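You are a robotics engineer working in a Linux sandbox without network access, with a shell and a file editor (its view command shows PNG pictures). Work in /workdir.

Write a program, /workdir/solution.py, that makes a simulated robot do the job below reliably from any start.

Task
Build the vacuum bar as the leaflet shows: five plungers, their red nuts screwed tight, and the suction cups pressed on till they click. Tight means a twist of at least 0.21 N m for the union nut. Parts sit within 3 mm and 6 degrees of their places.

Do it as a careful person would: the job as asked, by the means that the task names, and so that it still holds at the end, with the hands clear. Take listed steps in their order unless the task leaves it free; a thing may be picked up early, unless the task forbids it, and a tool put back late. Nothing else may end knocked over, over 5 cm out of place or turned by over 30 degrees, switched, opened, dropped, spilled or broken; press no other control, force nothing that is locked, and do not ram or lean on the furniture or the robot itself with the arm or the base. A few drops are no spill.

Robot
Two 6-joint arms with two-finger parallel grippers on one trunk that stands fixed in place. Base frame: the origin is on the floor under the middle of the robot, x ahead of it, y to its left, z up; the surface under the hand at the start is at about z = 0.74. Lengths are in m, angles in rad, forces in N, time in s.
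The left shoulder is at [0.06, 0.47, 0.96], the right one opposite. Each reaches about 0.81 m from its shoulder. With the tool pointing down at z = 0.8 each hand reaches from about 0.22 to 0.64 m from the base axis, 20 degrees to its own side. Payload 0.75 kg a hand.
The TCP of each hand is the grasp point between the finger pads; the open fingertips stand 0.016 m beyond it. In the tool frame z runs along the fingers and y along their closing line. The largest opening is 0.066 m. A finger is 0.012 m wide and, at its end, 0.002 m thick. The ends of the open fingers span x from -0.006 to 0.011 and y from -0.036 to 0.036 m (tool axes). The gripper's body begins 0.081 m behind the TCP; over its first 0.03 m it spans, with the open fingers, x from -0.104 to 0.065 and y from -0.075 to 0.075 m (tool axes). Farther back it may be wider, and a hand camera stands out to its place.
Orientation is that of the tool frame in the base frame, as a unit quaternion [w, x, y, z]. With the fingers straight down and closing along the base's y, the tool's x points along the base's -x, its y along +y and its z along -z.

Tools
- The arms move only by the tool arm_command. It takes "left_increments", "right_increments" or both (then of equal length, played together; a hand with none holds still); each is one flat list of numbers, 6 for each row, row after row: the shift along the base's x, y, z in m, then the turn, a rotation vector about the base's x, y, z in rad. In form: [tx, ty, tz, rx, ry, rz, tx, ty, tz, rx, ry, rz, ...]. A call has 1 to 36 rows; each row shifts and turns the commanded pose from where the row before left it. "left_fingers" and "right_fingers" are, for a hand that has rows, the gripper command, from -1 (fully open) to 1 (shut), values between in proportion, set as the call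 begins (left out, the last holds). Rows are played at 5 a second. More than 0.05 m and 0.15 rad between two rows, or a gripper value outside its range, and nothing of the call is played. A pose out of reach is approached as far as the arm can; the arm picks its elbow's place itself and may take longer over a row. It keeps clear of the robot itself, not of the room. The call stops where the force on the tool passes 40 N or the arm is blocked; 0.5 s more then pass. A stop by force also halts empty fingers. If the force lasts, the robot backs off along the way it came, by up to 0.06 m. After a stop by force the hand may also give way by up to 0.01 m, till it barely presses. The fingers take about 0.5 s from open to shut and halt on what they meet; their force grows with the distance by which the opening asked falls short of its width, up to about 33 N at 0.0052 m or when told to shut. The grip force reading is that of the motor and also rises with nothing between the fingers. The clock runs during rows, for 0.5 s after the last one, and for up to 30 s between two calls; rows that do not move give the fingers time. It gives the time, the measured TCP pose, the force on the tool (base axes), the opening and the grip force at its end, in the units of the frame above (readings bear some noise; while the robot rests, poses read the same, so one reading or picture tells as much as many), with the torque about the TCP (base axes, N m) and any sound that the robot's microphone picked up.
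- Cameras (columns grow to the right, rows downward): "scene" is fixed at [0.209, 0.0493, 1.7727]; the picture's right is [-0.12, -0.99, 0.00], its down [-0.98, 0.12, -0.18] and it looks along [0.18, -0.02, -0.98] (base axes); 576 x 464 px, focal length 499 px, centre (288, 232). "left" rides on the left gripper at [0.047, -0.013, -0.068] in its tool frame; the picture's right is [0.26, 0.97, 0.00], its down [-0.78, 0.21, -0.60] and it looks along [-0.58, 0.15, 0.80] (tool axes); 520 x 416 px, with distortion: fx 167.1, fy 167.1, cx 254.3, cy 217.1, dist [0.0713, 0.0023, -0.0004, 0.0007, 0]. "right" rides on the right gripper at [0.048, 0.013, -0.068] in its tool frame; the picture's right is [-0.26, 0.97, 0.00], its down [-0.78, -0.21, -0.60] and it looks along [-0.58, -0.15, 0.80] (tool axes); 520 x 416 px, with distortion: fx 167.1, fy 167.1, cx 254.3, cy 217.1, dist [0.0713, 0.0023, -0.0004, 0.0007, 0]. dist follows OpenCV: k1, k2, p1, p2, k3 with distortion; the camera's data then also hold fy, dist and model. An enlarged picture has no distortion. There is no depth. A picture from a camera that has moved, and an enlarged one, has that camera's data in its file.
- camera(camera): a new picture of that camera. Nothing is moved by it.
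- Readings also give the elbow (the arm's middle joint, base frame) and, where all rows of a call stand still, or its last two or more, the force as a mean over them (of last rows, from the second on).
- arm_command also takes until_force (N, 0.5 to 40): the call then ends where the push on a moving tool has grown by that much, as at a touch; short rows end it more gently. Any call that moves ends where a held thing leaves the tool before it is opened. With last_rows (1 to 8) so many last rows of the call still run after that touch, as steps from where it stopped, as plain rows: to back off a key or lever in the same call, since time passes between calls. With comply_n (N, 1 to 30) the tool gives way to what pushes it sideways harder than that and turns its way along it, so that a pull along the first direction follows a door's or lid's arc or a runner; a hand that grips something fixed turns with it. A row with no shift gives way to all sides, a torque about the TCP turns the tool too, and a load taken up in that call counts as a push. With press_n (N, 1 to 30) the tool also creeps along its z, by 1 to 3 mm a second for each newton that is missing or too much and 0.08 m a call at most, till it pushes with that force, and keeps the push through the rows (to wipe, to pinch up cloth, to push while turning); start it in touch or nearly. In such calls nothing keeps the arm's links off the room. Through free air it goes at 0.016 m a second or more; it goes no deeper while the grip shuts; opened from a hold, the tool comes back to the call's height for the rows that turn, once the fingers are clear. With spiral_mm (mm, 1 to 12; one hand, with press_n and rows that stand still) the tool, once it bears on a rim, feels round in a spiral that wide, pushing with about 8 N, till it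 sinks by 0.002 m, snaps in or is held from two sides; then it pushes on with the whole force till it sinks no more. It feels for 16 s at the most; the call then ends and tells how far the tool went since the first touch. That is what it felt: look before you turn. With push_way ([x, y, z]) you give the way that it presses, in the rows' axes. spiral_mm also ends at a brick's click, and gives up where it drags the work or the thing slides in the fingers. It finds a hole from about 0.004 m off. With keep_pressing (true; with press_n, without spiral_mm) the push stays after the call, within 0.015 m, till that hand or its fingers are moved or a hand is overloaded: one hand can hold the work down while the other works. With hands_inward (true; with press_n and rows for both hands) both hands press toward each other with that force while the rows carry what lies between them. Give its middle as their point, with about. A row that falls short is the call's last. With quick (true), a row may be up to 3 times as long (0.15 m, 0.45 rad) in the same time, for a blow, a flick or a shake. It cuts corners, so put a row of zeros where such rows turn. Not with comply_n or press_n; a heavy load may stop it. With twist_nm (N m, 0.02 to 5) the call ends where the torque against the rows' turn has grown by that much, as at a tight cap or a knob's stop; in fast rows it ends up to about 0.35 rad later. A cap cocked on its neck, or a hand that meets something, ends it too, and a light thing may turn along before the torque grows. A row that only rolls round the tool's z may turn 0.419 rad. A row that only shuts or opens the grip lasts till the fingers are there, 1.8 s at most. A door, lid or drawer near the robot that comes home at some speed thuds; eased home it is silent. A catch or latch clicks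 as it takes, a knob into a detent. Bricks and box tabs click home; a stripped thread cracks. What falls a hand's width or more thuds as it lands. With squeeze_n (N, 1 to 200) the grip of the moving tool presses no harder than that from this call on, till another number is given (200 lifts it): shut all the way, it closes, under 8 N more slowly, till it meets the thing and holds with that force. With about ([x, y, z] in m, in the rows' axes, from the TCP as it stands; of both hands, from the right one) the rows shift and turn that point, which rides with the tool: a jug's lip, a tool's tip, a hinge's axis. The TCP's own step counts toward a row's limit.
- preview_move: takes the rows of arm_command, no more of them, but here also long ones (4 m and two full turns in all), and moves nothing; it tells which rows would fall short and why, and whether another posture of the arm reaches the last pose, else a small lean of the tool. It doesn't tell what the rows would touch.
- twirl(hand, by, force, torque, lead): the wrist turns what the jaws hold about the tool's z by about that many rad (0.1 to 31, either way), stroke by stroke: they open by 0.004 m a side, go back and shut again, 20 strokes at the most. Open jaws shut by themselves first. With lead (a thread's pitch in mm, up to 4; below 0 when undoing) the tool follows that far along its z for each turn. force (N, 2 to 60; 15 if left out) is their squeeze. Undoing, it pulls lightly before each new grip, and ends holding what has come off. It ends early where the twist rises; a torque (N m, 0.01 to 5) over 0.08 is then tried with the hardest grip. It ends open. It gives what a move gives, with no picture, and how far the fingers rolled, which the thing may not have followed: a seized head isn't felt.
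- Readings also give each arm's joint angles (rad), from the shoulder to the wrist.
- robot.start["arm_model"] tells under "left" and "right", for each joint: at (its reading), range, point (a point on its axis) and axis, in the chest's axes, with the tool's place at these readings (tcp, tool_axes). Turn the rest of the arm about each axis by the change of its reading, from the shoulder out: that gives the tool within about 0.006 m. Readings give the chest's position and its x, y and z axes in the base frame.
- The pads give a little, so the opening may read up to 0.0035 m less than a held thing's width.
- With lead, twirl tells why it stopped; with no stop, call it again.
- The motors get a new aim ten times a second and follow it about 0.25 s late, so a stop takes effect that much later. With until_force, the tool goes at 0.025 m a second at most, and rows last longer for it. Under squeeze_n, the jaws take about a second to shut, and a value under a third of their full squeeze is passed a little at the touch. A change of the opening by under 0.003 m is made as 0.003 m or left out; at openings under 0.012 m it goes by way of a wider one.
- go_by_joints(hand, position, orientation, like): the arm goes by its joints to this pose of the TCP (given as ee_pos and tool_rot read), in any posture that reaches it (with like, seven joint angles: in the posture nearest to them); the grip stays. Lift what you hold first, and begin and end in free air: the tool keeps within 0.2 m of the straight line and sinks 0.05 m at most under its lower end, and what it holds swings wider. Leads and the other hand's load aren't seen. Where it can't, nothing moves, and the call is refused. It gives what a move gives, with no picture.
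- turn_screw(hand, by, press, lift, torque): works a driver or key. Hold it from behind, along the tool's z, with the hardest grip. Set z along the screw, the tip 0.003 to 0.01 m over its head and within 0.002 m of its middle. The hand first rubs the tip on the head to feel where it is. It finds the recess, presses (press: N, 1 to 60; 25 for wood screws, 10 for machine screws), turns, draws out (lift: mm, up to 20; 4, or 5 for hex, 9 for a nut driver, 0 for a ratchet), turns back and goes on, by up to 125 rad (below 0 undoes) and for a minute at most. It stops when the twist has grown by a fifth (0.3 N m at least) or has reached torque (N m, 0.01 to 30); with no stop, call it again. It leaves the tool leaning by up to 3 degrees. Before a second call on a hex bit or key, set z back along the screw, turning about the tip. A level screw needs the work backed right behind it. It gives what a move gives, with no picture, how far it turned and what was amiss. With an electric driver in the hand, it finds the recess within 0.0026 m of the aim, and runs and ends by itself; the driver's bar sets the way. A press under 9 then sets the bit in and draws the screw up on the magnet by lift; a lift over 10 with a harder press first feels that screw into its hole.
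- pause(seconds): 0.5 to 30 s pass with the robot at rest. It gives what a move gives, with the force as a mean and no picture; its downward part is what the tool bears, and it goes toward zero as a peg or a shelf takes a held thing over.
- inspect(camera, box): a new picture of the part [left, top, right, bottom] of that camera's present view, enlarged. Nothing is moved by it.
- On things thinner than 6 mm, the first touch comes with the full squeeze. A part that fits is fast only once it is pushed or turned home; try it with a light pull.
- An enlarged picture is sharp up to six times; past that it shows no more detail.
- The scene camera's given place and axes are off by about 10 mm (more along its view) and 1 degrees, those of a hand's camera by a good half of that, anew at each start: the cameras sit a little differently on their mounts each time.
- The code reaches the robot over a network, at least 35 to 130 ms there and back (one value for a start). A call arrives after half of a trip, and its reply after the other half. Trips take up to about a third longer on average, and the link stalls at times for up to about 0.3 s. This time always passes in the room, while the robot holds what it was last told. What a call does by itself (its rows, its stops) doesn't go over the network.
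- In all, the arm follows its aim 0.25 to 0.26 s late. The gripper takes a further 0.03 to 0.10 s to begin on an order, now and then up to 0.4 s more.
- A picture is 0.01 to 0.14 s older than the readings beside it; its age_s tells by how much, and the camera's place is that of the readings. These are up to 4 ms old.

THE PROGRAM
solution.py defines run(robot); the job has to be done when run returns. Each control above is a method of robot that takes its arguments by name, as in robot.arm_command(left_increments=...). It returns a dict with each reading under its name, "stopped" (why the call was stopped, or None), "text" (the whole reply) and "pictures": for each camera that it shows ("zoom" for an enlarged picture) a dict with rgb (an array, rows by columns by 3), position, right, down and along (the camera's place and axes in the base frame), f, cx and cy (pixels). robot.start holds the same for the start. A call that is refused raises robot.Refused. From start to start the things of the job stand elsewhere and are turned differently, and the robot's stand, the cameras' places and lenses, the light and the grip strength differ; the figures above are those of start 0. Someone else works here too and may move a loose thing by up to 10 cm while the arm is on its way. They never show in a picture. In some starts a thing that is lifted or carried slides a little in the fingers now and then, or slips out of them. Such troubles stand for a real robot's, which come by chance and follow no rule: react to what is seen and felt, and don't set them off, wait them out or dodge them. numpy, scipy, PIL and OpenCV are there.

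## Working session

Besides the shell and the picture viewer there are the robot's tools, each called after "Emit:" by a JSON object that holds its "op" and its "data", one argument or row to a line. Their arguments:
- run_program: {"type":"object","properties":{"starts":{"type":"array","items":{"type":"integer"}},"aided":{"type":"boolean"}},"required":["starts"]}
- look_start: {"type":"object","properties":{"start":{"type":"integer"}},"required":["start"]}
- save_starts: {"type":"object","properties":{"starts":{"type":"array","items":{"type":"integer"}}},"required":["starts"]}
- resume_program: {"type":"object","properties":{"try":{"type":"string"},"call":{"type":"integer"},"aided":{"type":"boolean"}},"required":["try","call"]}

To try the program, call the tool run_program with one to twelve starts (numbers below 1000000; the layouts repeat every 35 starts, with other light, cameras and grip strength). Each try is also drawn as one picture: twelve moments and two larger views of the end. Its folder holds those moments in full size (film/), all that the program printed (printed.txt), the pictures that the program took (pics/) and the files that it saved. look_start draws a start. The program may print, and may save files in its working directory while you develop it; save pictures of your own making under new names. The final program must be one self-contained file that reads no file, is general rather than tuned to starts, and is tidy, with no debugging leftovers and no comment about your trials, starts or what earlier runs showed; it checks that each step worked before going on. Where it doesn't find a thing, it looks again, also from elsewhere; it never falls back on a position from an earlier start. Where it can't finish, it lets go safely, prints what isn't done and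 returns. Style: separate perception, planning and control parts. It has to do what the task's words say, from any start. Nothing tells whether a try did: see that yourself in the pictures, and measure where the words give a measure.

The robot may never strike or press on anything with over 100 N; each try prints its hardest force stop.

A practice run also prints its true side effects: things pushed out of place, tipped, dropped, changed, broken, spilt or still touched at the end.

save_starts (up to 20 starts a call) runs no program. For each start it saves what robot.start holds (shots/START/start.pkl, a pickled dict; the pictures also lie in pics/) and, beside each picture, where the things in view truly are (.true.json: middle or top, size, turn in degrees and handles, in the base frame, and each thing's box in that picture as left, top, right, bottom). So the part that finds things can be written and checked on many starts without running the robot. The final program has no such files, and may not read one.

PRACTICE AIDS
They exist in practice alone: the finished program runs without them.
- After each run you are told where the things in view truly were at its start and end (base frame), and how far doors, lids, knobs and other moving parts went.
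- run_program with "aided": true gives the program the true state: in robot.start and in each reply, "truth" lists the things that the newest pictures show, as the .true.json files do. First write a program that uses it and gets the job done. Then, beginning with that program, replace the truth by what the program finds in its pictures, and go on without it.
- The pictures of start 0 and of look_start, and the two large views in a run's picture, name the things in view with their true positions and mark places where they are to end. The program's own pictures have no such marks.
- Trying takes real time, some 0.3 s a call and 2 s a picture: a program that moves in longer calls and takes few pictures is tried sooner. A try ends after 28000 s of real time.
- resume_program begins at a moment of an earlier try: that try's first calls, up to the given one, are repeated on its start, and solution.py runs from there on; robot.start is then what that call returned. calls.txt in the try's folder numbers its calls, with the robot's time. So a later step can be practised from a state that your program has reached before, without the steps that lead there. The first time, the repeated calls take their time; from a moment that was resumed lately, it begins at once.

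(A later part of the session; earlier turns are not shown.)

View /workdir/tmp/m.png

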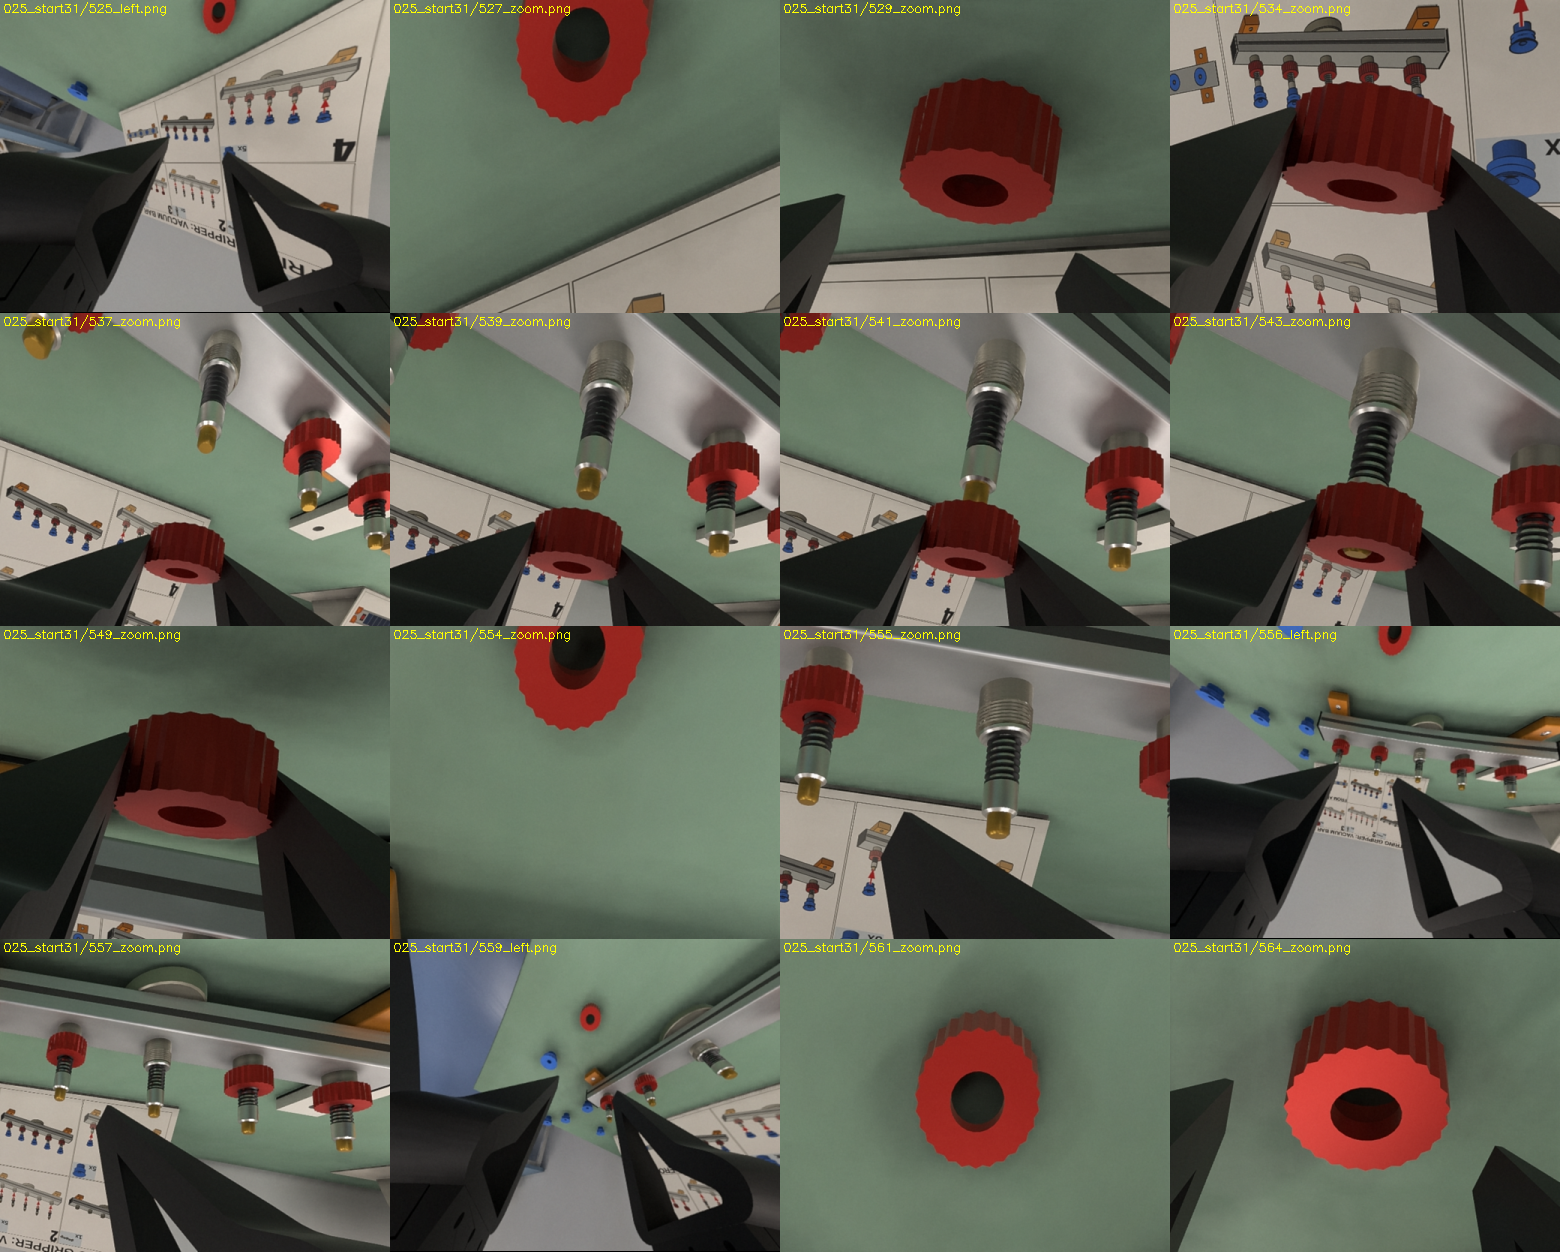

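```bash
cd /workdir; cat src/c_shapes.py; sed -n 1,150p src/k_plan.py
```

```text
# ======================================================================
# Perception: the round parts and their outlines
# ======================================================================

class Shape:
    """A body of revolution, given as (radius, height) corners in millimetres.

    Rims are the circles (radius, height) that show as edges; flanks are the
    stretches (radius, height, radius, height) that show against the background;
    its paint is a colour's name with a circle (radius, height) inside the stretch that has it.
    """
    CELL = 0.1 * MM

    def __init__(self, name, corners, rims, flanks, mark, paint=(None, 0, 0), tilts=(), waist=(0, 0), home=0,
                 slack=0.35):
        self.name = name
        self.rims = np.array(rims, float) * MM
        self.flanks = np.array(flanks, float) * MM
        self.mark = mark * MM  # height of the point that a picture tells best
        self.colour, self.spot_radius, self.spot = paint[0], paint[1] * MM, paint[2] * MM
        self.tilts = np.multiply(tilts, DEG)  # at which it can rest on a table: upright, on its side, upside down
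        self.grip_height, self.grip_width = np.multiply(waist, MM)  # where the fingers take it
        self.home = home * MM  # level of its foot above the bar, once it is fitted
        self.slack = slack * MM  # how far its true edges stray from the round ones
        self.corners = np.array(corners, float) * MM
        self.radius, self.height = self.corners.max(0)
        solid = np.zeros((int(self.height / self.CELL) + 21, int(self.radius / self.CELL) + 21), np.uint8)
        cv2.fillPoly(solid, [np.round(self.corners / self.CELL + [0, 10]).astype(np.int32)], 1)
        self.solid = cv2.erode(solid, np.ones((7, 7), np.uint8)).astype(bool)

    @functools.lru_cache(maxsize=64)
    def carrying(self, layers):
        """This shape with some (shape, level) layers on it, as one that shows the edges of those."""
        top, level = layers[-1]
        whole = copy.copy(top)
        whole.name, whole.mark, whole.spot = f"fitted {top.name}", level + top.mark, level + top.spot
        whole.rims = np.vstack([shape.rims + [0, level] for shape, level in layers])
        whole.flanks = np.vstack([shape.flanks + [0, level, 0, level] for shape, level in layers])
        whole.radius, whole.height = whole.rims.max(0)
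        whole.slack = max(shape.slack for shape, _ in layers)
        whole.solid = np.zeros((int(whole.height / self.CELL) + 40, int(whole.radius / self.CELL) + 40), bool)
        for shape, level in ((self, 0), *layers):
            rows, columns = shape.solid.shape
            whole.solid[int(level / self.CELL):][:rows, :columns] |= shape.solid
        return whole

    @property
    def ends(self):
        """The ways that its axis can point when it stands on a table."""
        return [leaning(tilt, 0) for tilt in self.tilts[::2]]

    def sides(self, count):
        """Some ways that its axis can point when it lies on a table."""
        return [leaning(self.tilts[1], azimuth) for azimuth in np.arange(count) * 2 * np.pi / count]

    def levelled(self, axis):
        """The nearest way that its axis can point on a bare table."""
        return leaning(self.tilts[np.abs(self.tilts - angle_between(axis, UP)).argmin()], azimuth_of(axis))

    def settled(self, axis):
        """How its axis truly points on a table, given roughly how. At an odd tilt, it is propped on something."""
        levelled = self.levelled(axis)
        return levelled if angle_between(axis, levelled) < 11 * DEG or abs(axis[2]) > 0.8 else axis

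    def level(self, axis, height=0.0):
        """How far a point of its axis is above a table that it touches."""
        up = np.asarray(axis)[..., 2:]
        radii, heights = self.corners.T
        return np.max(radii * np.sqrt(np.maximum(1 - up ** 2, 0)) + (height - heights) * up, -1)

    def blocks(self, points, eye):
        """Which points the body hides from the eye (all in the body's frame)."""
        reach = np.arange(0.4, 60, 0.5)[:, None] * MM
        along = points[:, None] + reach * unit(eye - points)[:, None]
        row = np.clip(np.round(along[..., 2] / self.CELL + 10), 0, self.solid.shape[0] - 1).astype(int)
        column = np.minimum(np.hypot(along[..., 0], along[..., 1]) / self.CELL, self.solid.shape[1] - 1).astype(int)
        return self.solid[row, column].any(1)

    def outline(self, eye, spacing):
        """Points and tangents of the edges that the eye sees, in the body's frame."""
        points, tangents = [], []
        for radius, height in self.rims:
            turn = np.linspace(0, 2 * np.pi, int(2 * np.pi * radius / spacing) + 4, endpoint=False)
            points.append(np.c_[radius * np.cos(turn), radius * np.sin(turn), np.full(len(turn), height)])
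            tangents.append(np.c_[-np.sin(turn), np.cos(turn), 0 * turn])
        for r0, z0, r1, z1 in self.flanks:
            grazing = (r0 + (r1 - r0) / (z1 - z0) * (eye[2] - z0)) / max(np.hypot(eye[0], eye[1]), 1e-6)
            if abs(grazing) >= 1:
                continue
            count = int((z1 - z0) * np.hypot(eye[0], eye[1]) / length(eye) / spacing) + 1
            share = (np.arange(count)[:, None] + 0.5) / count
            for side in (-1, 1):
                outward = heading(np.arctan2(eye[1], eye[0]) + side * np.arccos(grazing))
                low, high = r0 * outward + z0 * UP, r1 * outward + z1 * UP
                points.append(low + share * (high - low))
                tangents.append(np.tile(unit(high - low), (count, 1)))
        points, tangents = np.vstack(points), np.vstack(tangents)
        seen = ~self.blocks(points, eye)
        return points[seen], tangents[seen]


class Body:
    """A shape at a place: the middle of its foot and the direction of its axis.

    A soft body may be pressed flat: `squash` points along the pressure and is the share that it has lost.
    """

    def __init__(self, shape, foot, axis=UP, squash=(0, 0, 0)):
        self.shape, self.foot, self.axis = shape, np.asarray(foot, float), unit(axis)
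        self.squash = np.asarray(squash, float)

    def moved(self, mark, axis):
        return Body(self.shape, mark - self.shape.mark * unit(axis), axis, self.squash)

    def squashed(self, squash):
        return Body(self.shape, self.foot, self.axis, squash)

    def point(self, height):
        return self.foot + height * self.axis

    @property
    def mark(self):
        return self.point(self.shape.mark)

    @property
    def upright(self):
        return self.axis[2] > 0.9

    @property
    def lying(self):
        return abs(self.axis[2]) < 0.7

    @property
    def frame(self):
        return Pose(self.foot, np.c_[np.transpose(across(self.axis)), self.axis])

    def seen_from(self, pose):
        return self.placed_by(pose.inverse())

    def placed_by(self, pose):
        return Body(self.shape, pose.out(self.foot), pose.R @ self.axis, pose.R @ self.squash)

    @property
    def paint(self):
        """Some points that show its colour from all sides."""
        return self.frame.out(self.shape.spot_radius * circle(12) + self.shape.spot * UP)

    def hides(self, points):
        """Which points it hides from an eye at the origin."""
        frame = self.frame
        eye, local = frame.into(np.zeros(3)), frame.into(points)
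        rays = unit(eye - local)
        skip = np.maximum(np.sum((self.shape.height / 2 * UP - local) * rays, 1) - 30 * MM, 0)
        return self.shape.blocks(local + skip[:, None] * rays, eye)




# ======================================================================
# Planning: grasps and obstacles
# ======================================================================

HEADROOM = 0.15  # above the table: what the hand and its load keep to on their way
FINGER_ROOM = 16 * MM  # by which the fingers open wider than a part
PINCH = np.array([2.5, 0, 11.5]) * MM  # where the fingers take a part, in the tool's frame


def pointing(azimuth, tilt):
    """The tool's axes with the fingers leaning toward an azimuth and the camera on the low side."""
    return about_z(azimuth) @ about_y(np.pi - tilt)


def grasp_of(shape, lean, pinch=PINCH):
    """A body in the tool's frame whose axis leans by some angle from the fingers'."""
    axis = -np.array([np.sin(lean), 0, np.cos(lean)])
    return Body(shape, pinch - shape.grip_height * axis, axis)


def lean_of(held):
    return float(np.arctan2(-held.axis[0], -held.axis[2]))


def hold_pose(held, target, closing):
    """The tool's pose that has a held body at the target, the fingers closing toward an azimuth."""
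    R = axes_of(target.axis, heading(closing)) @ axes_of(held.axis, Y).T
    return Pose(target.foot - R @ held.foot, R)


def above_table(pose, table_z, gap=0.0):
    """The pose or array of poses, raised where the fingertips would touch the table."""
    tips = np.vstack([finger_corners(gap, side, back=0) for side in (-1, 1)])
    lowest = pose.p[..., 2] + (pose.R[..., 2, :] @ tips.T).min(-1)
    return pose.shifted(np.maximum(table_z + 0.8 * MM - lowest, 0)[..., None] * UP)


class Hold:
    """A way of taking a loose part: the tool's axes if the part points along x, where on its axis, and the opening."""

    def __init__(self, axes, height, gap):
        self.axes, self.height, self.gap = axes, height, gap

    def pose(self, body):
        R = about_z(azimuth_of(body.axis)) @ self.axes
        return Pose(body.point(self.height) - R @ PINCH, R)


def block(xs, ys, zs, spacing):
    """Points that fill a box, given in millimetres."""
    lines = [np.linspace(low, high, int(np.ceil((high - low) / spacing)) + 1) for low, high in (xs, ys, zs)]
    return np.array(list(itertools.product(*lines))) * MM


def hand_points(camera_y):
    return np.vstack([block((-24, 24), (-77, 77), (-105, -81), 12),  # the fingers' rail
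                      block((30, 63), (camera_y - 10, camera_y + 10), (-92, -81), 11),  # the camera's bracket
                      block((42, 60), (camera_y - 10, camera_y + 10), (-68, -68), 10),  # the camera
                      block((-104, -55), (-25, 25), (-140, -92), 13),  # the box opposite
                      block((-30, 30), (-30, 30), (-225, -105), 30)])


HAND_BODY = {"left": hand_points(-13), "right": hand_points(13)}


def finger_points(gap):
    points = np.vstack([block((max(-2 - 0.345 * back, -28), min(8 + 0.204 * back, 28)),
                              (0.09 * back, min(1.6 + 0.432 * back, 30)), (16 - back, 16 - back), 10)
                        for back in (0, 6, 12, 19, 27, 35, 44, 53, 62, 72, 84)]) + gap / 2 * Y
    return np.vstack([points, points * [1, -1, 1]])


class Obstacles:
    """How high things stand on the table, cell by cell."""
    CELL, CORNER, SIZE = 2 * MM, np.array([0.0, -0.66]), (450, 720)
    MARGINS = np.array([2, 4, 6, 8, 12, 16]) * MM
    BARE, UNSEEN = -1, -0.5  # in place of a height
    FLAT_THINGS = 20 * MM  # the height taken for whatever else covers the table
    TRUNK_FRONT, TRUNK_TOP = 0.162, 0.89  # of the robot's own body, with the margin that its arms keep

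    def __init__(self, table_z, ground, bodies):
        self.table_z = table_z
        self.heights = ground.copy()
        ring = circle(12)
        for body in bodies:
            for radius, height in body.shape.rims:
                middle = body.point(height)
                self.raise_to(middle + radius * ring, middle[2] + radius * length(body.axis[:2]) - table_z)
        self.ceilings = [np.maximum(cv2.dilate(self.heights, disc(margin / self.CELL)) + 0.4 * margin,
                                    cv2.dilate(self.heights, disc(0.5 * margin / self.CELL)) + margin)
                         for margin in self.MARGINS]

    @classmethod
    def cells(cls, points):
        """The rows and columns of some points."""
        cells = np.clip(np.round((points[..., :2] - cls.CORNER) / cls.CELL), 0, np.subtract(cls.SIZE, 1)).astype(int)
        return cells[..., 0], cells[..., 1]

    @classmethod
    def grid(cls, z, stride=1):
        places = np.moveaxis(np.mgrid[:cls.SIZE[0]:stride, :cls.SIZE[1]:stride], 0, -1) * cls.CELL + cls.CORNER
        return np.dstack([places, np.full(places.shape[:2], z)])

    @classmethod
    def ground(cls, world):
        """The heights of the bar and of all else that isn't a part."""
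        coarse = cls.grid(world.table_z, 2)
        bare, seen = np.zeros((2, *coarse.shape[:2]), bool)
        for name, angles, gap, mask in world.floor_views:
            camera, lens = world.camera(name, angles), world.arms[name].wide_view
            near = ~bare & (np.linalg.norm(coarse - camera.p, axis=-1) < 0.45)
            bare[near] = share_in(lens, camera, mask, coarse[near][:, None]) > 0
            near &= ~seen
            points = camera.into(coarse[near])
            seen[near] = (lens.contains(lens.project(points)) & ~finger_shadow(world.mount(name), gap)(points)
                          & ~bar_shadow(camera.inverse() @ world.bar_frame())(points))
        seen &= np.cumsum(bare, 0) > 0  # nothing stands short of the table's near edge
        covered, seen = (np.uint8(mask).repeat(2, 0).repeat(2, 1) for mask in (seen & ~bare, seen | bare))
        covered &= cv2.dilate(cv2.erode(covered, disc(18 * MM / cls.CELL)), disc(26 * MM / cls.CELL))
        along, beyond, _ = np.moveaxis(world.bar_frame().into(cls.grid(0)) * [1, -1, 1], -1, 0)
        inward = cv2.distanceTransform(covered, cv2.DIST_L2, 3) * cls.CELL
        leaflet = (beyond > 0.15) * (np.abs(along) < 0.35) * np.clip(2.5 * (inward - 20 * MM), 0, 0.25)
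        heights = np.where(covered, cls.FLAT_THINGS + leaflet * world.bar_known, np.where(seen, cls.BARE, cls.UNSEEN))
        heights[(np.abs(np.abs(along) - 151 * MM) < 16 * MM) & (np.abs(beyond) < 46 * MM)] = cls.FLAT_THINGS
        heights[(np.abs(along) < 185 * MM) & (np.abs(beyond) < 21 * MM)] = BAR_TOP
        heights[cls.grid(0)[..., 0] < cls.TRUNK_FRONT] = cls.TRUNK_TOP - world.table_z
        return heights.astype(np.float32)

    def raise_to(self, outline, height):
        rows, columns = self.cells(outline)
        patch = self.heights[rows.min():rows.max() + 1, columns.min():columns.max() + 1]
        corners = np.int32(np.c_[columns - columns.min(), rows - rows.min()])
        inside = cv2.fillConvexPoly(np.zeros(patch.shape, np.uint8), corners, 1) > 0
        patch[inside] = np.maximum(patch[inside], height)

    def clearance(self, name, poses, gap):
        """The margin by which a hand, in each of an array of poses, clears everything."""
        points = np.vstack([HAND_BODY[name], finger_points(gap)]) @ np.swapaxes(poses.R, -1, -2) + poses.p[:, None]
        cells, levels = self.cells(points), points[..., 2] - self.table_z
        passed = np.sum([np.all(levels > ceiling[cells], 1) for ceiling in self.ceilings], 0)
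        over_table = np.maximum(levels[:, :len(HAND_BODY[name])].min(1) - 5 * MM, 0)
        return np.minimum(np.r_[0, self.MARGINS][passed], over_table)

    def room(self):
        """Each cell's distance from the nearest thing, or from the strip along the table's edge."""
        edge = cv2.dilate(np.uint8(self.heights == self.UNSEEN), disc(25 * MM / self.CELL)) > 0
        return cv2.distanceTransform(np.uint8((self.heights == self.BARE) & ~edge), cv2.DIST_L2, 3) * self.CELL
```

```bash
cd /workdir; sed -n 150,402p src/k_plan.py; cat w.py
```

```text
# ======================================================================
# Planning: which hand takes which part where
# ======================================================================

class Planner:
    """Weighs the ways of holding and carrying things."""
    LEANS = np.arange(-180, 180, 5) * DEG
    CLOSINGS = np.arange(-180, 180, 5) * DEG
    ATTITUDES = np.array([about_z(turn * DEG) @ rot(slant * DEG * X) @ pointing(0, tilt * DEG)
                          for turn in range(0, 360, 10) for slant in range(-20, 21, 10) for tilt in range(-60, 61, 10)])
    REGRASP = 6.0  # the cost of setting a part down on the way
    STRAINED = 40.0  # the cost of a hold that is only just possible
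    HOPELESS = 1e3

    def __init__(self, world):
        self.world = world
        self.mapped, self.heights = None, None
        self.unrest = 0.0  # chance in the costs, so that a way that failed isn't chosen for ever
        self.chance = np.random.default_rng(0)
        self.bar_origin = None  # where the bar was before any nut was turned

    @property
    def ground(self):
        known = len(self.world.floor_views), tuple(np.round(self.world.state[self.world.bar] / [1, 1, 5] / MM))
        if known != self.mapped:
            self.mapped, self.heights = known, Obstacles.ground(self.world)
        return self.heights

    def obstacles(self, without=(), more=()):
        return Obstacles(self.world.table_z, self.ground, self.world.bodies(without) + list(more))

    def route(self, name, start, goal, held):
        """Joint angles that lead from above one pose to above another, over everything between."""
        arm = self.world.arms[name]
        ceiling = self.world.table_z + np.maximum(cv2.dilate(self.ground, disc(8)), HEADROOM)
        load = [held.foot, held.point(held.shape.height)] if held else []
        points = np.vstack([HAND_BODY[name], finger_points(MAX_GAP / 2)] + load)

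        def over(pose):
            outer = pose.out(points)
            return arm.within_reach(pose.shifted(max(np.max(ceiling[Obstacles.cells(outer)] - outer[:, 2]), 0) * UP))

        first, last = arm.angles(over(start)), arm.angles(over(goal))
        path = np.linspace(first, last, int(np.max(np.abs(last - first) / [1, 1, 1, 2, 2, 2]) / 0.068) + 2)
        for angles in itertools.chain(path[1:-1], path[1:-1]):
            angles[:3] = arm.angles(over(arm.pose(angles)))[:3]
        return path

    def closings(self, body):
        return azimuth_of(body.axis) + np.array([-0.5, 0.5]) * np.pi if body.lying else self.CLOSINGS

    def strain(self, name, poses, gap, obstacles, rise, pressing=False):
        """The cost of each of an array of poses. The hand has to be able to rise from there."""
        arm, R = self.world.arms[name], poses.R
        angles = arm.angles(poses)
        readings = angles - self.world.offsets(name)
        span = np.maximum(*(np.linalg.norm(arm.stretch(poses.shifted(step * UP)), axis=-1) for step in (0, rise)))
        tilt = np.arccos(np.clip(-R[..., 2, 2], -1, 1))
        spare = np.minimum(readings - arm.limits[:, 0], arm.limits[:, 1] - readings + [0, 0.08, 0, 0, 0, 0]).min(-1)
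        aloft = arm.angles(poses.shifted(np.maximum(self.world.table_z + HEADROOM - poses.p[..., 2:], 0) * UP))
        spare = np.minimum(spare, arm.limits[4, 1] - (aloft - self.world.offsets(name))[..., 4])
        roll, bend = np.abs(readings[..., 3]), readings[..., 4]
        excess = np.max([(tilt - 52 * DEG) / (14 * DEG), (span - arm.reach) / (5 * MM), (0.2 - span) / 0.02,
                         (0.35 - bend) / 0.12, (roll - 1.9) / 0.4, (0.12 - spare) / 0.03], 0)  # 1 at the very limit
        usable, clearance = excess < 1, np.zeros(tilt.shape)
        clearance[usable] = obstacles.clearance(name, Pose(poses.p[usable], R[usable]), gap)
        cost = (((tilt / (28 * DEG)) ** 2 * np.where(R[..., 2, 0] > 0, 2, 1) + 0.5 * roll ** 2) * (1 + pressing)
                + 0.025 * readings[..., 5] ** 4 + 5 * np.maximum(0.7 - bend, 0) ** 2
                + np.maximum(1 + (span - arm.reach) / 0.025, 0) ** 2
                + 8 * (1 - clearance / Obstacles.MARGINS[-1]) ** 2
                + self.STRAINED * ((excess > 0) * (1 + excess) + (clearance < 3 * MM)))
        return np.where(clearance > 0, cost, np.inf)

    def costs(self, name, body, obstacles, rise, leans=LEANS, pinch=PINCH):
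        """The cost of holding a body by its waist, by lean and closing direction."""
        shape = body.shape
        outer = np.array([axes_of(body.axis, heading(closing)) for closing in self.closings(body)])
        inner = np.array([axes_of(grasp_of(shape, lean).axis, Y).T for lean in leans])
        R = outer @ inner[:, None]
        poses = Pose(body.point(shape.grip_height) - R @ pinch, R)
        pressing = shape is CUP and body.foot[2] > self.world.table_z + BAR_TOP
        return (self.strain(name, poses, shape.grip_width + FINGER_ROOM, obstacles, rise, pressing)
                + self.unrest * self.chance.random(len(leans))[:, None])

    def task(self, target):
        """For a loose part, a part to be fitted or a resting body: the body, its obstacles and the rise."""
        if isinstance(target, Body):
            return target, self.obstacles(), 0.04
        if isinstance(target, Part):
            return self.world.body(target), self.obstacles([target], target.snags), 0.04
        return self.world.body(target), self.obstacles([target.stack]), target.stack.shape.height - target.level + 0.015

    def table(self, body, obstacles, rise):
        """The least cost of holding a body, by hand and lean."""
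        return np.array([self.costs(name, body, obstacles, rise).min(1) for name in HANDS])

    def closing(self, name, target, lean):
        """The best closing direction for a hand that holds the target at a lean."""
        body, obstacles, rise = self.task(target)
        costs = self.costs(name, body, obstacles, rise, [lean])[0]
        if np.isinf(costs.min()):
            raise Mishap(f"the {name} hand has no room for the {body.shape.name}")
        return self.closings(body)[costs.argmin()]

    def hold(self, name, part, lean):
        """How a hand takes a loose part: by its waist at a lean, or, if that is None, in any way."""
        body, shape = self.world.body(part), part.shape
        if lean is None:
            cost, hold = self.odd_hold(name, part)
            if np.isinf(cost):
                raise Mishap(f"the {name} hand has no room for the {shape.name}")
            return hold
        R = hold_pose(grasp_of(shape, lean), body, self.closing(name, part, lean)).R
        return Hold(about_z(-azimuth_of(body.axis)) @ R, shape.grip_height, shape.grip_width + FINGER_ROOM)

    def odd_hold(self, name, part):
        """The easiest hold that will lift a part, be it slanting, askew, off its waist or by its ends: (cost, hold)."""
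        (body, obstacles, rise), shape = self.task(part), part.shape
        skew = np.arcsin(np.abs(self.ATTITUDES[..., 1] @ about_z(-azimuth_of(body.axis)) @ body.axis) * 0.9999) / DEG
        heights = [shape.grip_height] + [28 * MM, 8 * MM] * (shape is PLUNGER)
        ways = [(height, shape.grip_width + 11 * MM, skew / 7) for height in heights]  # with the opening and its risk
        if body.lying:
            ways += [(height, shape.grip_width + 19 * MM, skew / 14) for height in heights[:2]]
            ways += [(shape.height / 2, min(shape.height + 12 * MM, MAX_GAP), 1.5 + (90 - skew) / 8)]
        best = np.inf, None
        for height, gap, risk in ways:
            holds = Hold(self.ATTITUDES, height, gap)
            poses = above_table(holds.pose(body), self.world.table_z, gap)
            shallow = (poses.p - holds.pose(body).p)[:, 2] / (1.2 * MM)
            sound = np.flatnonzero((risk < 3) & (shallow < 3))
            costs = self.strain(name, Pose(poses.p[sound], poses.R[sound]), gap, obstacles, rise)
            costs += (risk ** 2 + shallow ** 2)[sound] + self.unrest * self.chance.random(len(sound))
            if costs.min(initial=np.inf) < best[0]:
                best = costs.min(), Hold(self.ATTITUDES[sound[costs.argmin()]], height, gap)
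        return best

    def spots(self, obstacles):
        """Some free places on the table: for both hands, and for each."""
        room, places = obstacles.room(), Obstacles.grid(self.world.table_z)
        far = np.array([np.linalg.norm((places - arm.shoulder)[..., :2], axis=-1) for arm in self.world.arms.values()])
        spots = []
        for distances in (far.max(0), far[0], far[1]):
            merit = np.where(room > 30 * MM, 2 * np.minimum(room, 0.06) - np.abs(distances - 0.42), -np.inf)
            for _ in range(4):
                if np.isfinite(merit.max()):
                    spots.append(places[np.unravel_index(merit.argmax(), merit.shape)])
                    merit[np.linalg.norm(places - spots[-1], axis=-1) < 0.06] = -np.inf
        return np.reshape(spots, (-1, 3))

    def rests(self, shape, obstacles, upright):
        """Some bodies, upright or in any pose, as which a part could be set down."""
        axes, half = [UP] if upright else shape.ends + shape.sides(12), shape.height / 2
        return [Body(shape, spot + shape.level(axis, half) * UP - half * axis, axis)
                for spot in self.spots(obstacles) for axis in axes]

    def put_away(self, name, held, pose, gap):
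        """The easiest pose for leaving what a hand holds on the table, if it can be just as that lies in it now."""
        obstacles, shape, axis = self.obstacles(), held.shape, pose.R @ held.axis
        attitudes = np.array([rot_between(axis, shape.levelled(axis)) @ pose.R, pointing(0, 0)])
        R, half = about_z(self.CLOSINGS)[:, None] @ attitudes, shape.height / 2
        places = (self.spots(obstacles)[:, None, None] + shape.level(R @ held.axis, half)[..., None] * UP
                  - R @ held.point(half))
        poses = Pose(places, np.broadcast_to(R, places.shape + (3,)))
        costs = np.minimum(self.strain(name, poses, gap, obstacles, 0.04), self.HOPELESS) + [0, 2 * self.STRAINED]
        best = np.unravel_index((costs + self.unrest * self.chance.random(costs.shape)).argmin(), costs.shape)
        return Pose(poses.p[best], poses.R[best])

    def rescue(self, shape):
        """Like next_move, for a fallen part that is hard to take by its waist: any hold will do, and any free place."""
        for part in self.world.parts(shape):
            usual = self.table(*self.task(part)).min()
            if np.isinf(usual) or usual > self.STRAINED and not self.world.body(part).upright:
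                costs = [self.odd_hold(name, part)[0] for name in HANDS]
                if min(costs) < usual - self.REGRASP:
                    return HANDS[np.argmin(costs)], None, part, None
        return None

    def next_move(self, shape, stacks):
        """What to carry next: (hand's name, lean, part, the fitting it becomes or the body it rests as), or None."""
        parts, obstacles = self.world.parts(shape), self.obstacles()
        fittings = [stack.bearing(shape) for stack in stacks]
        rests = self.rests(shape, obstacles, all(self.world.body(part).upright for part in parts))
        targets = fittings + rests
        sources = np.array([self.table(*self.task(part)) for part in parts])
        tables = np.array([self.table(*self.task(fitting)) for fitting in fittings]
                          + [self.table(body, obstacles, 0.04) for body in rests])
        steps = np.array([(table + tables).min((1, 2)) for table in tables[len(fittings):]]).reshape(-1, len(targets))
        onward = np.full((len(targets), len(fittings)), np.inf)  # from each target on to each socket
        np.fill_diagonal(onward, 0)
        for _ in range(3):
            onward[len(fittings):] = self.REGRASP + (steps[..., None] + onward).min(1)
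        ways = (sources[:, None] + tables).min((2, 3))[..., None] + onward  # by part, first target and socket
        totals = np.minimum(ways.min(1), self.HOPELESS)
        pairs = [pair for pair in zip(*linear_sum_assignment(totals)) if totals[pair] < self.HOPELESS]
        if not pairs:
            return None
        part, socket = max(pairs, key=lambda pair: tables[pair[1]].min() - 0.3 * sources[pair[0]].min())
        target = ways[part, :, socket].argmin()
        hand, lean = np.unravel_index((sources[part] + tables[target]).argmin(), tables[target].shape)
        return HANDS[hand], self.LEANS[lean], parts[part], targets[target]

    def regrasp(self, fitting):
        """How to take hold of a part that isn't home on its socket: (hand's name, lean)."""
        costs = self.table(*self.task(fitting)) + self.table(*self.task(fitting.stack.bearing(fitting.shape)))
        hand, lean = np.unravel_index(costs.argmin(), costs.shape)
        return HANDS[hand], self.LEANS[lean]

    def early_move(self):
        """Like next_move, for a part that the things on the bar would later put out of reach. None if there is none."""
        world = self.world
        finished = [world.body(stack.bearing(shape)) for stack in world.stacks for shape in ORDER]
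        for part in world.parts(NUT) + world.parts(CUP):
            body = world.body(part)
            later = self.table(body, self.obstacles([part], finished), 0.04).min()
            if later < self.REGRASP:
                continue
            now, obstacles = self.table(*self.task(part)), self.obstacles(more=finished)
            rests = self.rests(part.shape, obstacles, body.upright)
            ways = np.array([now + self.table(rest, obstacles, 0.04) for rest in rests])
            if rests and ways.min() < later - 1:
                rest, hand, lean = np.unravel_index(ways.argmin(), ways.shape)
                return HANDS[hand], self.LEANS[lean], part, rests[rest]
        return None

    def strokes(self, nut):
        """How to screw a nut down: (hand's name, grasp, the first and last closing direction of a stroke)."""
        body, obstacles = self.world.body(nut.stack.bearing(NUT)), self.obstacles([nut.stack])
        best = 0, None
        for name, lean in itertools.product(HANDS, np.arange(0, 61, 5) * DEG):
            pinch = PINCH if lean else PINCH * [0.3, 1, 1]
            costs = self.costs(name, body, obstacles, 0.02, [lean], pinch)[0]
            for usable, worth in ((costs < self.STRAINED, 1), (np.isfinite(costs), 0.2)):
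                for last in np.flatnonzero(usable & ~np.roll(usable, 1)):
                    arc = (np.roll(usable, -last).argmin() - 1) * (self.CLOSINGS[1] - self.CLOSINGS[0])
                    merit = worth * (arc - 30 * DEG) * (1 - lean / (100 * DEG))
                    if merit > best[0]:
                        best = merit, (name, grasp_of(NUT, lean, pinch), self.CLOSINGS[last] + np.array([arc, 0]))
        if best[1] is None:
            raise Mishap("no hand can turn the nut")
        return best[1]

    def push_on(self, nut):
        """The force to keep on a nut in a stroke: down till its thread has caught, then against the bar's creeping."""
        place = self.world.bar_frame().p * [1, 1, 0]
        if self.bar_origin is None:
            self.bar_origin = place
        if nut.level > NUT.home + 2.8 * MM:
            return -2 * UP
        return 5 * (self.bar_origin - place) / max(length(self.bar_origin - place), 10 * MM)
# ---------------- logging wrapper ----------------
def _fmt(v):
    if isinstance(v, Part): return 'Part(%s)' % v.shape.name
    if isinstance(v, Fitting): return 'Fit(%s,%d,%.1f)' % (v.shape.name, v.stack.number, v.level * 1000)
    if isinstance(v, Stack): return 'Stack(%d,%d)' % (v.number, len(v.parts))
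    if isinstance(v, Body): return 'Body(%s,%s,%s)' % (v.shape.name, v.foot * 1000, (v.axis / DEG).round(1))
    if isinstance(v, Shape): return v.name
    if isinstance(v, Pose): return 'Pose(%s)' % (v.p * 1000)
    if isinstance(v, (float, np.floating)): return '%.4g' % v
    if isinstance(v, (tuple, list)): return '(' + ','.join(_fmt(x) for x in v[:6]) + ')'
    if isinstance(v, np.ndarray): return 'arr%s' % (v.shape,) if v.size > 6 else str(v.round(3).tolist())
    if callable(v) or isinstance(v, (View, Fit)): return '.'
    return str(v)
DEPTH = [0]
def trace(cls, name, before=True, after=None):
    f = getattr(cls, name)
    @functools.wraps(f)
    def g(self, *a, **k):
        who = getattr(self, 'name', None) or getattr(getattr(self, 'hand', None), 'name', ' ')
        head = ' ' * DEPTH[0] + who[0] + '.' + name + _fmt(a)
        if before: log(head); DEPTH[0] += 1
        try: r = f(self, *a, **k)
        finally:
            if before: DEPTH[0] -= 1
        if not before or r is not None or after: log(head if not before else ' ' * DEPTH[0] + name, '->', _fmt(r), after(self, r, *a) if after else '')
        return r
    setattr(cls, name, g)
for _n in [n for n in vars(Worker) if n[0] != '_' and callable(getattr(Worker, n)) and n not in ('view_pose', 'holding', 'level', 'travel', 'rise', 'confirm', 'check_held', 'check_grip', 'tight', 'fitting_pose', 'sink', 'turn', 'check_top', 'sight_top', 'seize', 'release', 'park', 'look_from', 'cup_on_tip', 'turn_upright')]: trace(Worker, _n)
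for _n in ('next_move', 'early_move', 'strokes', 'regrasp'): trace(Planner, _n, False)
trace(Job, 'recover', False)
trace(Worker, 'cup_on_tip', False, lambda s, r, st, *a: 'aside %s' % ((s.hand.pose.out(s.hand.held.foot) - s.world.body(st).foot) * 1000))
def _held(s, r, *a):
    h = s.hand.held
    return 'pinch %s axis %s sq %.2f tilt %s' % ((h.point(h.shape.grip_height) - PINCH) * 1000, np.array([lean_of(h), h.axis[1]]) / DEG, length(h.squash), (s.hand.pose.R @ h.axis)[:2] / DEG) + ' ' + SCORE[0] if h else ''
def _world(s, r, *a):
    w = s.world
    return '%s bar %s %s off %s tz %.1f' % (''.join(p.shape.name[0] for p in w.loose), w.state[w.bar] * [1000, 1000, 1 / DEG], w.bar_sure, w.offsets(s.hand.name) / DEG, w.table_z * 1000)
trace(Eye, 'sight_held', False, _held)
trace(Eye, 'scan', False, _world)
trace(Eye, 'calibrate', False, lambda s, r: s.world.state[s.world.slots[s.hand.name][18:21]] * 1000)
trace(Eye, 'adopt', False, lambda s, r, *a: _fmt(s.world.body(s.world.loose[-1])) + ' %.2f' % a[0].score)
trace(Eye, 'sight_top', False, lambda s, r, st, *a: '%s tilt %.1f %s bar %s' % (_fmt(st.parts[-1]), st.parts[-1].tilt / DEG, ' '.join(SCORE[2::-1]), s.world.state[s.world.bar] * [1000, 1000, 1 / DEG]))
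_believable = Eye.believable
SCORE = ['']
def believable(self, fit, *a):
    SCORE[:] = ['%.2f/%.2f' % (fit.score, fit.share) if fit else 'nofit'] + SCORE[:2]
    return _believable(self, fit, *a)
Eye.believable = believable
_sight = Eye.sight
def sight(self, thing, *a, **k):
    b = self.world.body(thing).foot - self.hand.pose.out(PINCH)
    r = _sight(self, thing, *a, **k)
    log(' ' * DEPTH[0] + 'sight', _fmt(thing), r, SCORE[0], 'rel', (self.world.body(thing).foot - self.hand.pose.out(PINCH)) * 1000, 'chg', (self.world.body(thing).foot - self.hand.pose.out(PINCH) - b) * 1000)
    return r
Eye.sight = sight
_play = Hand.play
GOAL = [None]
def play(self, path, *a, **k):
    GOAL[0] = self.arm.pose(path[-1])
    return _play(self, path, *a, **k)
Hand.play = play
_command = Hand.command
def command(self, rows, gap=None, **o):
    _command(self, rows, gap, **o); r = self.reply; P = self.pose
    e = '' if GOAL[0] is None else 'e %s' % ((P.out(PINCH) - GOAL[0].out(PINCH)) @ about_z(self.angles[0]) * 1000); GOAL[0] = None
    log(' ' * DEPTH[0] + '.', self.name[0], 't%.0f n%d' % (r['t'], len(rows)), 'p', P.out(PINCH) * 1000, e, 'az %.0f' % (azimuth_of(P.R[:, 1]) / DEG), 'F', self.reading('contact_force'), 'T %.2f gap %.1f' % (self.twist, self.gap * 1000), r['stopped'] or '', r.get('heard') or '', 'REACH' if 'out of reach' in r['text'] else '', ' '.join('%s=%s' % kv for kv in o.items()))
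Hand.command = command
_step = Job.step
def step(self):
    if not self.survey: checkpoint(self, 't %.0f %s' % (max(w.hand.reply['t'] for w in self.workers.values()), [len(s.parts) for s in self.world.stacks]))
    return _step(self)
Job.step = step
_print = print
SAID = []
def print(*a):
    if sys.exc_info()[0] in (ValueError, cv2.error, np.linalg.LinAlgError): log('TRACE', traceback.format_exc())
    log('PRINT', *a); SAID.append(' '.join(map(str, a)))
    if SAID[-1].startswith('Going') and SAID.count(SAID[-1]) > 5: raise RuntimeError('stuck')
    if not SAID[-1].startswith('Going'): _print(*a)
_run = run
RESUME = None
def _go(robot):
    if RESUME:
        job = restore(RESUME, robot)
        Job.__new__ = lambda cls, *a: job
        Job.__init__ = lambda self, *a: None
    _run(robot)
    log('END'); _print(len(SAID), 'mishaps')
run = guarded(_go)

_look_from = Worker.look_from
def look_from(self, pose):
    if CALLS[0] > 1500: raise RuntimeError('cap')
    return _look_from(self, pose)
Worker.look_from = look_from
_step3 = Job.step
def step(self):
    if CALLS[0] > 1600: raise RuntimeError('cap')
    return _step3(self)
Job.step = step
```

```bash
cd /workdir; grep -n "\.lying\|\.upright" src/*.py; cat src/e_fit.py | sed -n 1,140p; sed -n 1,70p src/b_view.py; grep -n "def resting" -A14 src/f_detect.py; cat dev.py | head -30
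```

```text
src/i_eye.py:115:        upright = [part for part in world.loose if world.body(part).upright]
src/i_eye.py:216:        if not self.world.body(thing).lying:
src/k_plan.py:201:        return azimuth_of(body.axis) + np.array([-0.5, 0.5]) * np.pi if body.lying else self.CLOSINGS
src/k_plan.py:273:        if body.lying:
src/k_plan.py:323:            if np.isinf(usual) or usual > self.STRAINED and not self.world.body(part).upright:
src/k_plan.py:333:        rests = self.rests(shape, obstacles, all(self.world.body(part).upright for part in parts))
src/k_plan.py:369:            rests = self.rests(part.shape, obstacles, body.upright)
class Outline:
    """The edges of a body (given in the camera's frame) as they fall in a view."""

    def __init__(self, view, body, hidden=None):
        frame = body.frame
        self.pixel_size = length(body.mark) / view.f
        points, tangents = body.shape.outline(frame.into(np.zeros(3)), max(1.5 * self.pixel_size, 0.7 * MM))
        axes = (np.eye(3) - np.outer(body.squash, unit(body.squash))) @ frame.R
        points = frame.p + points @ axes.T
        pixels = view.project(points)
        along = unit(view.project(points + 1e-4 * tangents @ axes.T) - pixels)
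        both = np.vstack([points, body.paint])
        shown = view.contains(view.project(both)) & (both[:, 2] > 0.01)
        if hidden is not None:
            shown &= ~hidden(both)
        keep, painted = np.split(shown, [len(points)])
        self.share = keep.mean()
        self.points, self.pixels = points[keep], pixels[keep]
        self.normals = np.c_[along[:, 1], -along[:, 0]][keep]
        self.paint = view.project(body.paint)[painted]
        tip_hidden = body.shape is PLUNGER and body.axis @ unit(body.mark) > 0.6
        shows_colour = body.shape.colour and painted.mean() > 0.4 and not tip_hidden
        self.mask = getattr(view.colours, body.shape.colour) if shows_colour else None

    def colour_response(self, shifts):
        """From 0 to 1, how far the body has its own colour at each of some shifts."""
        if self.mask is None:
            return np.full(len(shifts), 0.7)
        return np.minimum(View.sample(np.float32(self.mask), self.paint + shifts[:, None]).mean(1) / 0.5, 1)


class Fit:
    """A body fitted in the camera's frame, with the share of its outline that found an edge."""

    def __init__(self, view, body, score, share, information):
        self.body, self.score, self.share = body, score, share
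        x, y, z = body.mark
        self.sighting = np.array([x / z, y / z, np.log(z)])
        sideways = np.hypot(0.25 / view.f, 0.15 * MM / z) / max(score * share / 0.5, 0.3)
        inverse = body.mark / (body.mark @ body.mark)
        depth = np.sqrt(inverse @ np.linalg.inv(information[:3, :3] + np.eye(3)) @ inverse)
        self.spread = np.array([sideways, sideways, np.hypot(0.006, 3 * depth)])


def edge_response(view, pixels, normals, shifts, blur):
    """Mean strength of well-directed edges under an outline, for each of some shifts."""
    low = np.maximum(pixels.min(0) + shifts.min(0) - 4, 0).astype(int)
    high = np.minimum(pixels.max(0) + shifts.max(0) + 5, view.size).astype(int)
    patch = cv2.GaussianBlur(view.tone[low[1]:high[1], low[0]:high[0]], (0, 0), blur)
    gx, gy = (cv2.Sobel(patch, cv2.CV_32F, *order) * (1 + blur) / 8 for order in ((1, 0), (0, 1)))
    xx, yy, xy = (gx * gx).sum(-1), (gy * gy).sum(-1), (gx * gy).sum(-1)
    field = np.dstack([xx - yy, 2 * xy]) / (xx + yy + 12.0 ** 2)[..., None]
    doubled = np.c_[normals[:, 0] ** 2 - normals[:, 1] ** 2, 2 * normals[:, 0] * normals[:, 1]]
    values = view.sample(field, pixels[None] + shifts[:, None] - low)
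    return np.einsum("spk,pk->s", values, doubled) / len(pixels)


def search_body(view, body, reach, hidden=None):
    """Moves a body across the line of sight to where its outline best meets edges.

    Returns how well it does so, and the body.
    """
    outline = Outline(view, body, hidden)
    if len(outline.points) < 12:
        return -np.inf, body
    stride = max(1.0, 0.45 * MM / outline.pixel_size)
    count = min(int(reach / outline.pixel_size / stride) + 1, 36)
    shifts = np.mgrid[-count:count + 1, -count:count + 1].reshape(2, -1).T * stride
    shifts = shifts[np.hypot(*shifts.T) <= count * stride]
    thin = slice(None, None, len(outline.points) // 120 + 1)
    response = edge_response(view, outline.pixels[thin], outline.normals[thin], shifts, 0.6 * stride)
    response += 0.3 * outline.colour_response(shifts)
    ray = view.ray(view.project(body.mark) + shifts[response.argmax()])
    return response.max(), body.moved(ray * body.mark[2] / ray[2], body.axis)


def fit_body(view, body, depth_spread, lean_spread=0.0, hidden=None):
    """Draws a body's outline onto the edges of a view. None if too little of it shows."""
    shape, mark, axis = body.shape, body.mark, body.axis
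    sight = unit(mark)
    prior = np.zeros((6, 6))
    prior[:3, :3] = np.outer(sight, sight) / depth_spread ** 2 + np.eye(3) / 0.02 ** 2
    prior[3:, 3:] = np.eye(3) / max(lean_spread, 1e-5) ** 2
    for reach in np.r_[np.geomspace(0.9 * MM, shape.slack, 5), shape.slack]:
        outline = Outline(view, body.moved(mark, axis), hidden)
        if len(outline.points) < 12:
            return None
        reach = max(reach / outline.pixel_size, 1.5)
        offset, strength = view.edges(outline.pixels, outline.normals, reach)
        pull = np.stack([np.sum((view.project(outline.points + 1e-5 * way) - outline.pixels) * outline.normals, 1)
                         for way in np.eye(3)], 1) / 1e-5
        slopes = np.c_[pull, np.cross(outline.points - mark, pull)]
        trust = strength ** 2 / (strength ** 2 + 5.0 ** 2)
        gone = np.r_[mark - body.mark, rotvec(rot_between(body.axis, axis))]
        step = np.zeros(6)
        for scale in (1.5, 0.8, 0.6):
            weights = trust * robust_weights(offset - slopes @ step, scale * reach) / (0.8 * reach) ** 2
            information = slopes.T * weights @ slopes
            step = np.linalg.solve(information + prior, slopes.T @ (weights * offset) - prior @ gone)
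        mark, axis = mark + step[:3], rot(step[3:]) @ axis
    score = np.mean(trust * robust_weights(offset - slopes @ step, 0.7 * reach))
    score *= (1 + outline.colour_response(np.zeros((1, 2)))[0]) / 2
    return Fit(view, body.moved(mark, axis), float(score), outline.share, information)


def locate(view, guesses, reach, depth_spread, lean_spread=0.0, hidden=None):
    """The best fit that grows from any of some guesses, or None."""
    steps = min(round(depth_spread / length(guesses[0].mark) / 0.03), 5)
    found = []
    for guess in guesses:
        depths = [search_body(view, guess.moved(guess.mark * (1 + 0.03 * step), guess.axis), reach, hidden)
                  for step in range(-steps, steps + 1)]
        depths.sort(key=lambda pair: -pair[0])
        found += [(response - 0.3 * rank, body) for rank, (response, body) in enumerate(depths)]
    found.sort(key=lambda pair: -pair[0])
    fits = [fit_body(view, body, depth_spread, lean_spread, hidden) for _, body in found[:3 + 3 * (len(guesses) > 6)]]
    return max((fit for fit in fits if fit), key=lambda fit: fit.score, default=None)


def finger_corners(gap, side, back=35):
    """Corners of a finger's last stretch (back millimetres long) in the tool's frame."""
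    corners = [(x, side * (y + gap / 2 / MM), 16 - depth)
               for depth in (0, back)
               for x in (-1.86 - 0.345 * depth, 8.01 + 0.204 * depth)
               for y in (0.03 + 0.092 * depth, 1.59 + 0.432 * depth)]
    return np.array(corners) * MM


def finger_shadow(mount, gap):
    """A test for the points (camera's frame) that lie behind the fingers."""
    hulls = []
    for side in (-1, 1):
        corners = mount.into(finger_corners(gap, side, back=55))
        flat = corners[:, :2] / corners[:, 2:]
        hulls.append(flat[cv2.convexHull(flat.astype(np.float32), returnPoints=False).ravel()])

    def hidden(points):
        flat = points[:, :2] / np.maximum(points[:, 2:], 1e-4)
        result = np.zeros(len(points), bool)
        for hull in hulls:
# ======================================================================
# Perception: pictures and edges
# ======================================================================

class View:
    """One picture with its camera. Pixel coordinates are array indices."""

    def __init__(self, picture, gains=1.0):
        self.rgb, self.gains = np.asarray(picture["rgb"], np.uint8), gains
        self.size = np.array(self.rgb.shape[1::-1])
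        self.f = float(picture["f"])
        self.centre = np.array([picture["cx"], picture["cy"]], float) - 0.5
        self.dist = np.asarray(picture.get("dist", np.zeros(5)), float)
        axes = np.array([picture["right"], picture["down"], picture["along"]]).T
        self.read_pose = Pose(picture["position"], Rotation.from_matrix(axes).as_matrix())
        self.smooth = cv2.GaussianBlur(self.rgb.astype(np.float32), (0, 0), 0.9)
        self.tone = 2 * np.sqrt(100 * (self.smooth + 8))  # evens out edges in light and shade

    def colours(self):
        return Colours(self.smooth * self.gains)

    def project(self, points):
        """Pixels of points that are given in the camera's frame."""
        points = np.asarray(points, float)
        xy = points[..., :2] / np.maximum(points[..., 2:], 1e-4)
        if self.dist.any():
            k1, k2, p1, p2 = self.dist[:4]
            x, y = xy[..., :1], xy[..., 1:]
            r2 = np.minimum(x * x + y * y, 9.0)
            skew = [2 * p1 * x * y + p2 * (r2 + 2 * x * x), p1 * (r2 + 2 * y * y) + 2 * p2 * x * y]
            xy = xy * (1 + k1 * r2 + k2 * r2 * r2) + np.concatenate(skew, -1)
        return xy * self.f + self.centre

    def ray(self, pixels):
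        """Unit rays through pixels, in the camera's frame."""
        xy = (np.asarray(pixels, float) - self.centre) / self.f
        if self.dist.any():
            xy = cv2.undistortPoints(xy.reshape(-1, 1, 2), np.eye(3), self.dist).reshape(xy.shape)
        return unit(np.concatenate([xy, np.ones_like(xy[..., :1])], -1))

    def contains(self, pixels, margin=2):
        return np.all((pixels >= margin) & (pixels <= self.size - 1 - margin), axis=-1)

    @staticmethod
    def sample(image, pixels):
        grid = np.asarray(pixels, np.float32)
        grid = grid.reshape(len(grid), -1, 2)
        values = cv2.remap(image, grid, None, cv2.INTER_LINEAR, borderMode=cv2.BORDER_REPLICATE)
        return values.reshape(np.shape(pixels)[:-1] + image.shape[2:])

    def edges(self, pixels, normals, reach, rising=False):
        """Offset along each normal to the nearest clear edge, and that edge's strength."""
        steps = np.arange(-reach - 1.0, reach + 1.01, 0.5)
        colours = self.sample(self.tone, pixels[:, None] + steps[:, None] * normals[:, None])
        change = colours[:, 2:] - colours[:, :-2]
        slope = np.maximum(change.sum(-1), 0) / 3 ** 0.5 if rising else np.linalg.norm(change, axis=-1)
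        before, here, after = slope[:, :-2], slope[:, 1:-1], slope[:, 2:]
        peaks = (here >= before) & (here > after)
        merit = peaks * np.sqrt(here) * np.exp(-(steps[2:-2] / reach) ** 2)
        best = np.arange(len(pixels)), merit.argmax(1)
        bend = np.minimum(before[best] - 2 * here[best] + after[best], -1e-6)
        offset = steps[2:-2][best[1]] + 0.25 * np.clip((before[best] - after[best]) / bend, -1, 1)
        return offset, here[best] * peaks[best]


def robust_weights(residuals, scale):
    return 1 / (1 + (residuals / scale) ** 2) ** 2


118:def resting(shape, camera, ray, table_z, axes):
119-    """The bodies (camera's frame) on the table, one for each axis, whose coloured spot lies on a ray."""
120-    points = [on_level(camera, unit(ray), table_z + shape.level(axis, shape.spot)) for axis in axes]
121-    return [Body(shape, point - shape.spot * axis, axis).seen_from(camera) for point, axis in zip(points, axes)]
122-
123-
import glob,pickle,json,time
for f in sorted(glob.glob('/workdir/src/[a-y]_*.py')): exec(compile(open(f).read(),f,'exec'))
np.set_printoptions(precision=2,suppress=True,linewidth=200)
from mont import mont
def draw(view,bodies,hidden=None,crop=True,size=460,gain=0.75):
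    px=[Outline(view,b,hidden).pixels for b in bodies]; A=np.vstack(px) if px else np.zeros((0,2))
    if crop and len(A): c=(A.min(0)+A.max(0))/2; r=(A.max(0)-A.min(0)).max()*0.6+6
    else: c=view.size/2; r=view.size.max()/2
    s=size/2/r; M=np.array([[s,0,size/2-s*c[0]],[0,s,size/2-s*c[1]]])
    im=cv2.warpAffine((255*(view.rgb[...,::-1]/255.)**gain).astype(np.uint8),M,(size,size),flags=cv2.INTER_CUBIC)
    for p in A*s+M[:,2]: cv2.circle(im,tuple(np.round(p*16).astype(int)),14,(255,0,255),-1,cv2.LINE_AA,4)
    return im
```

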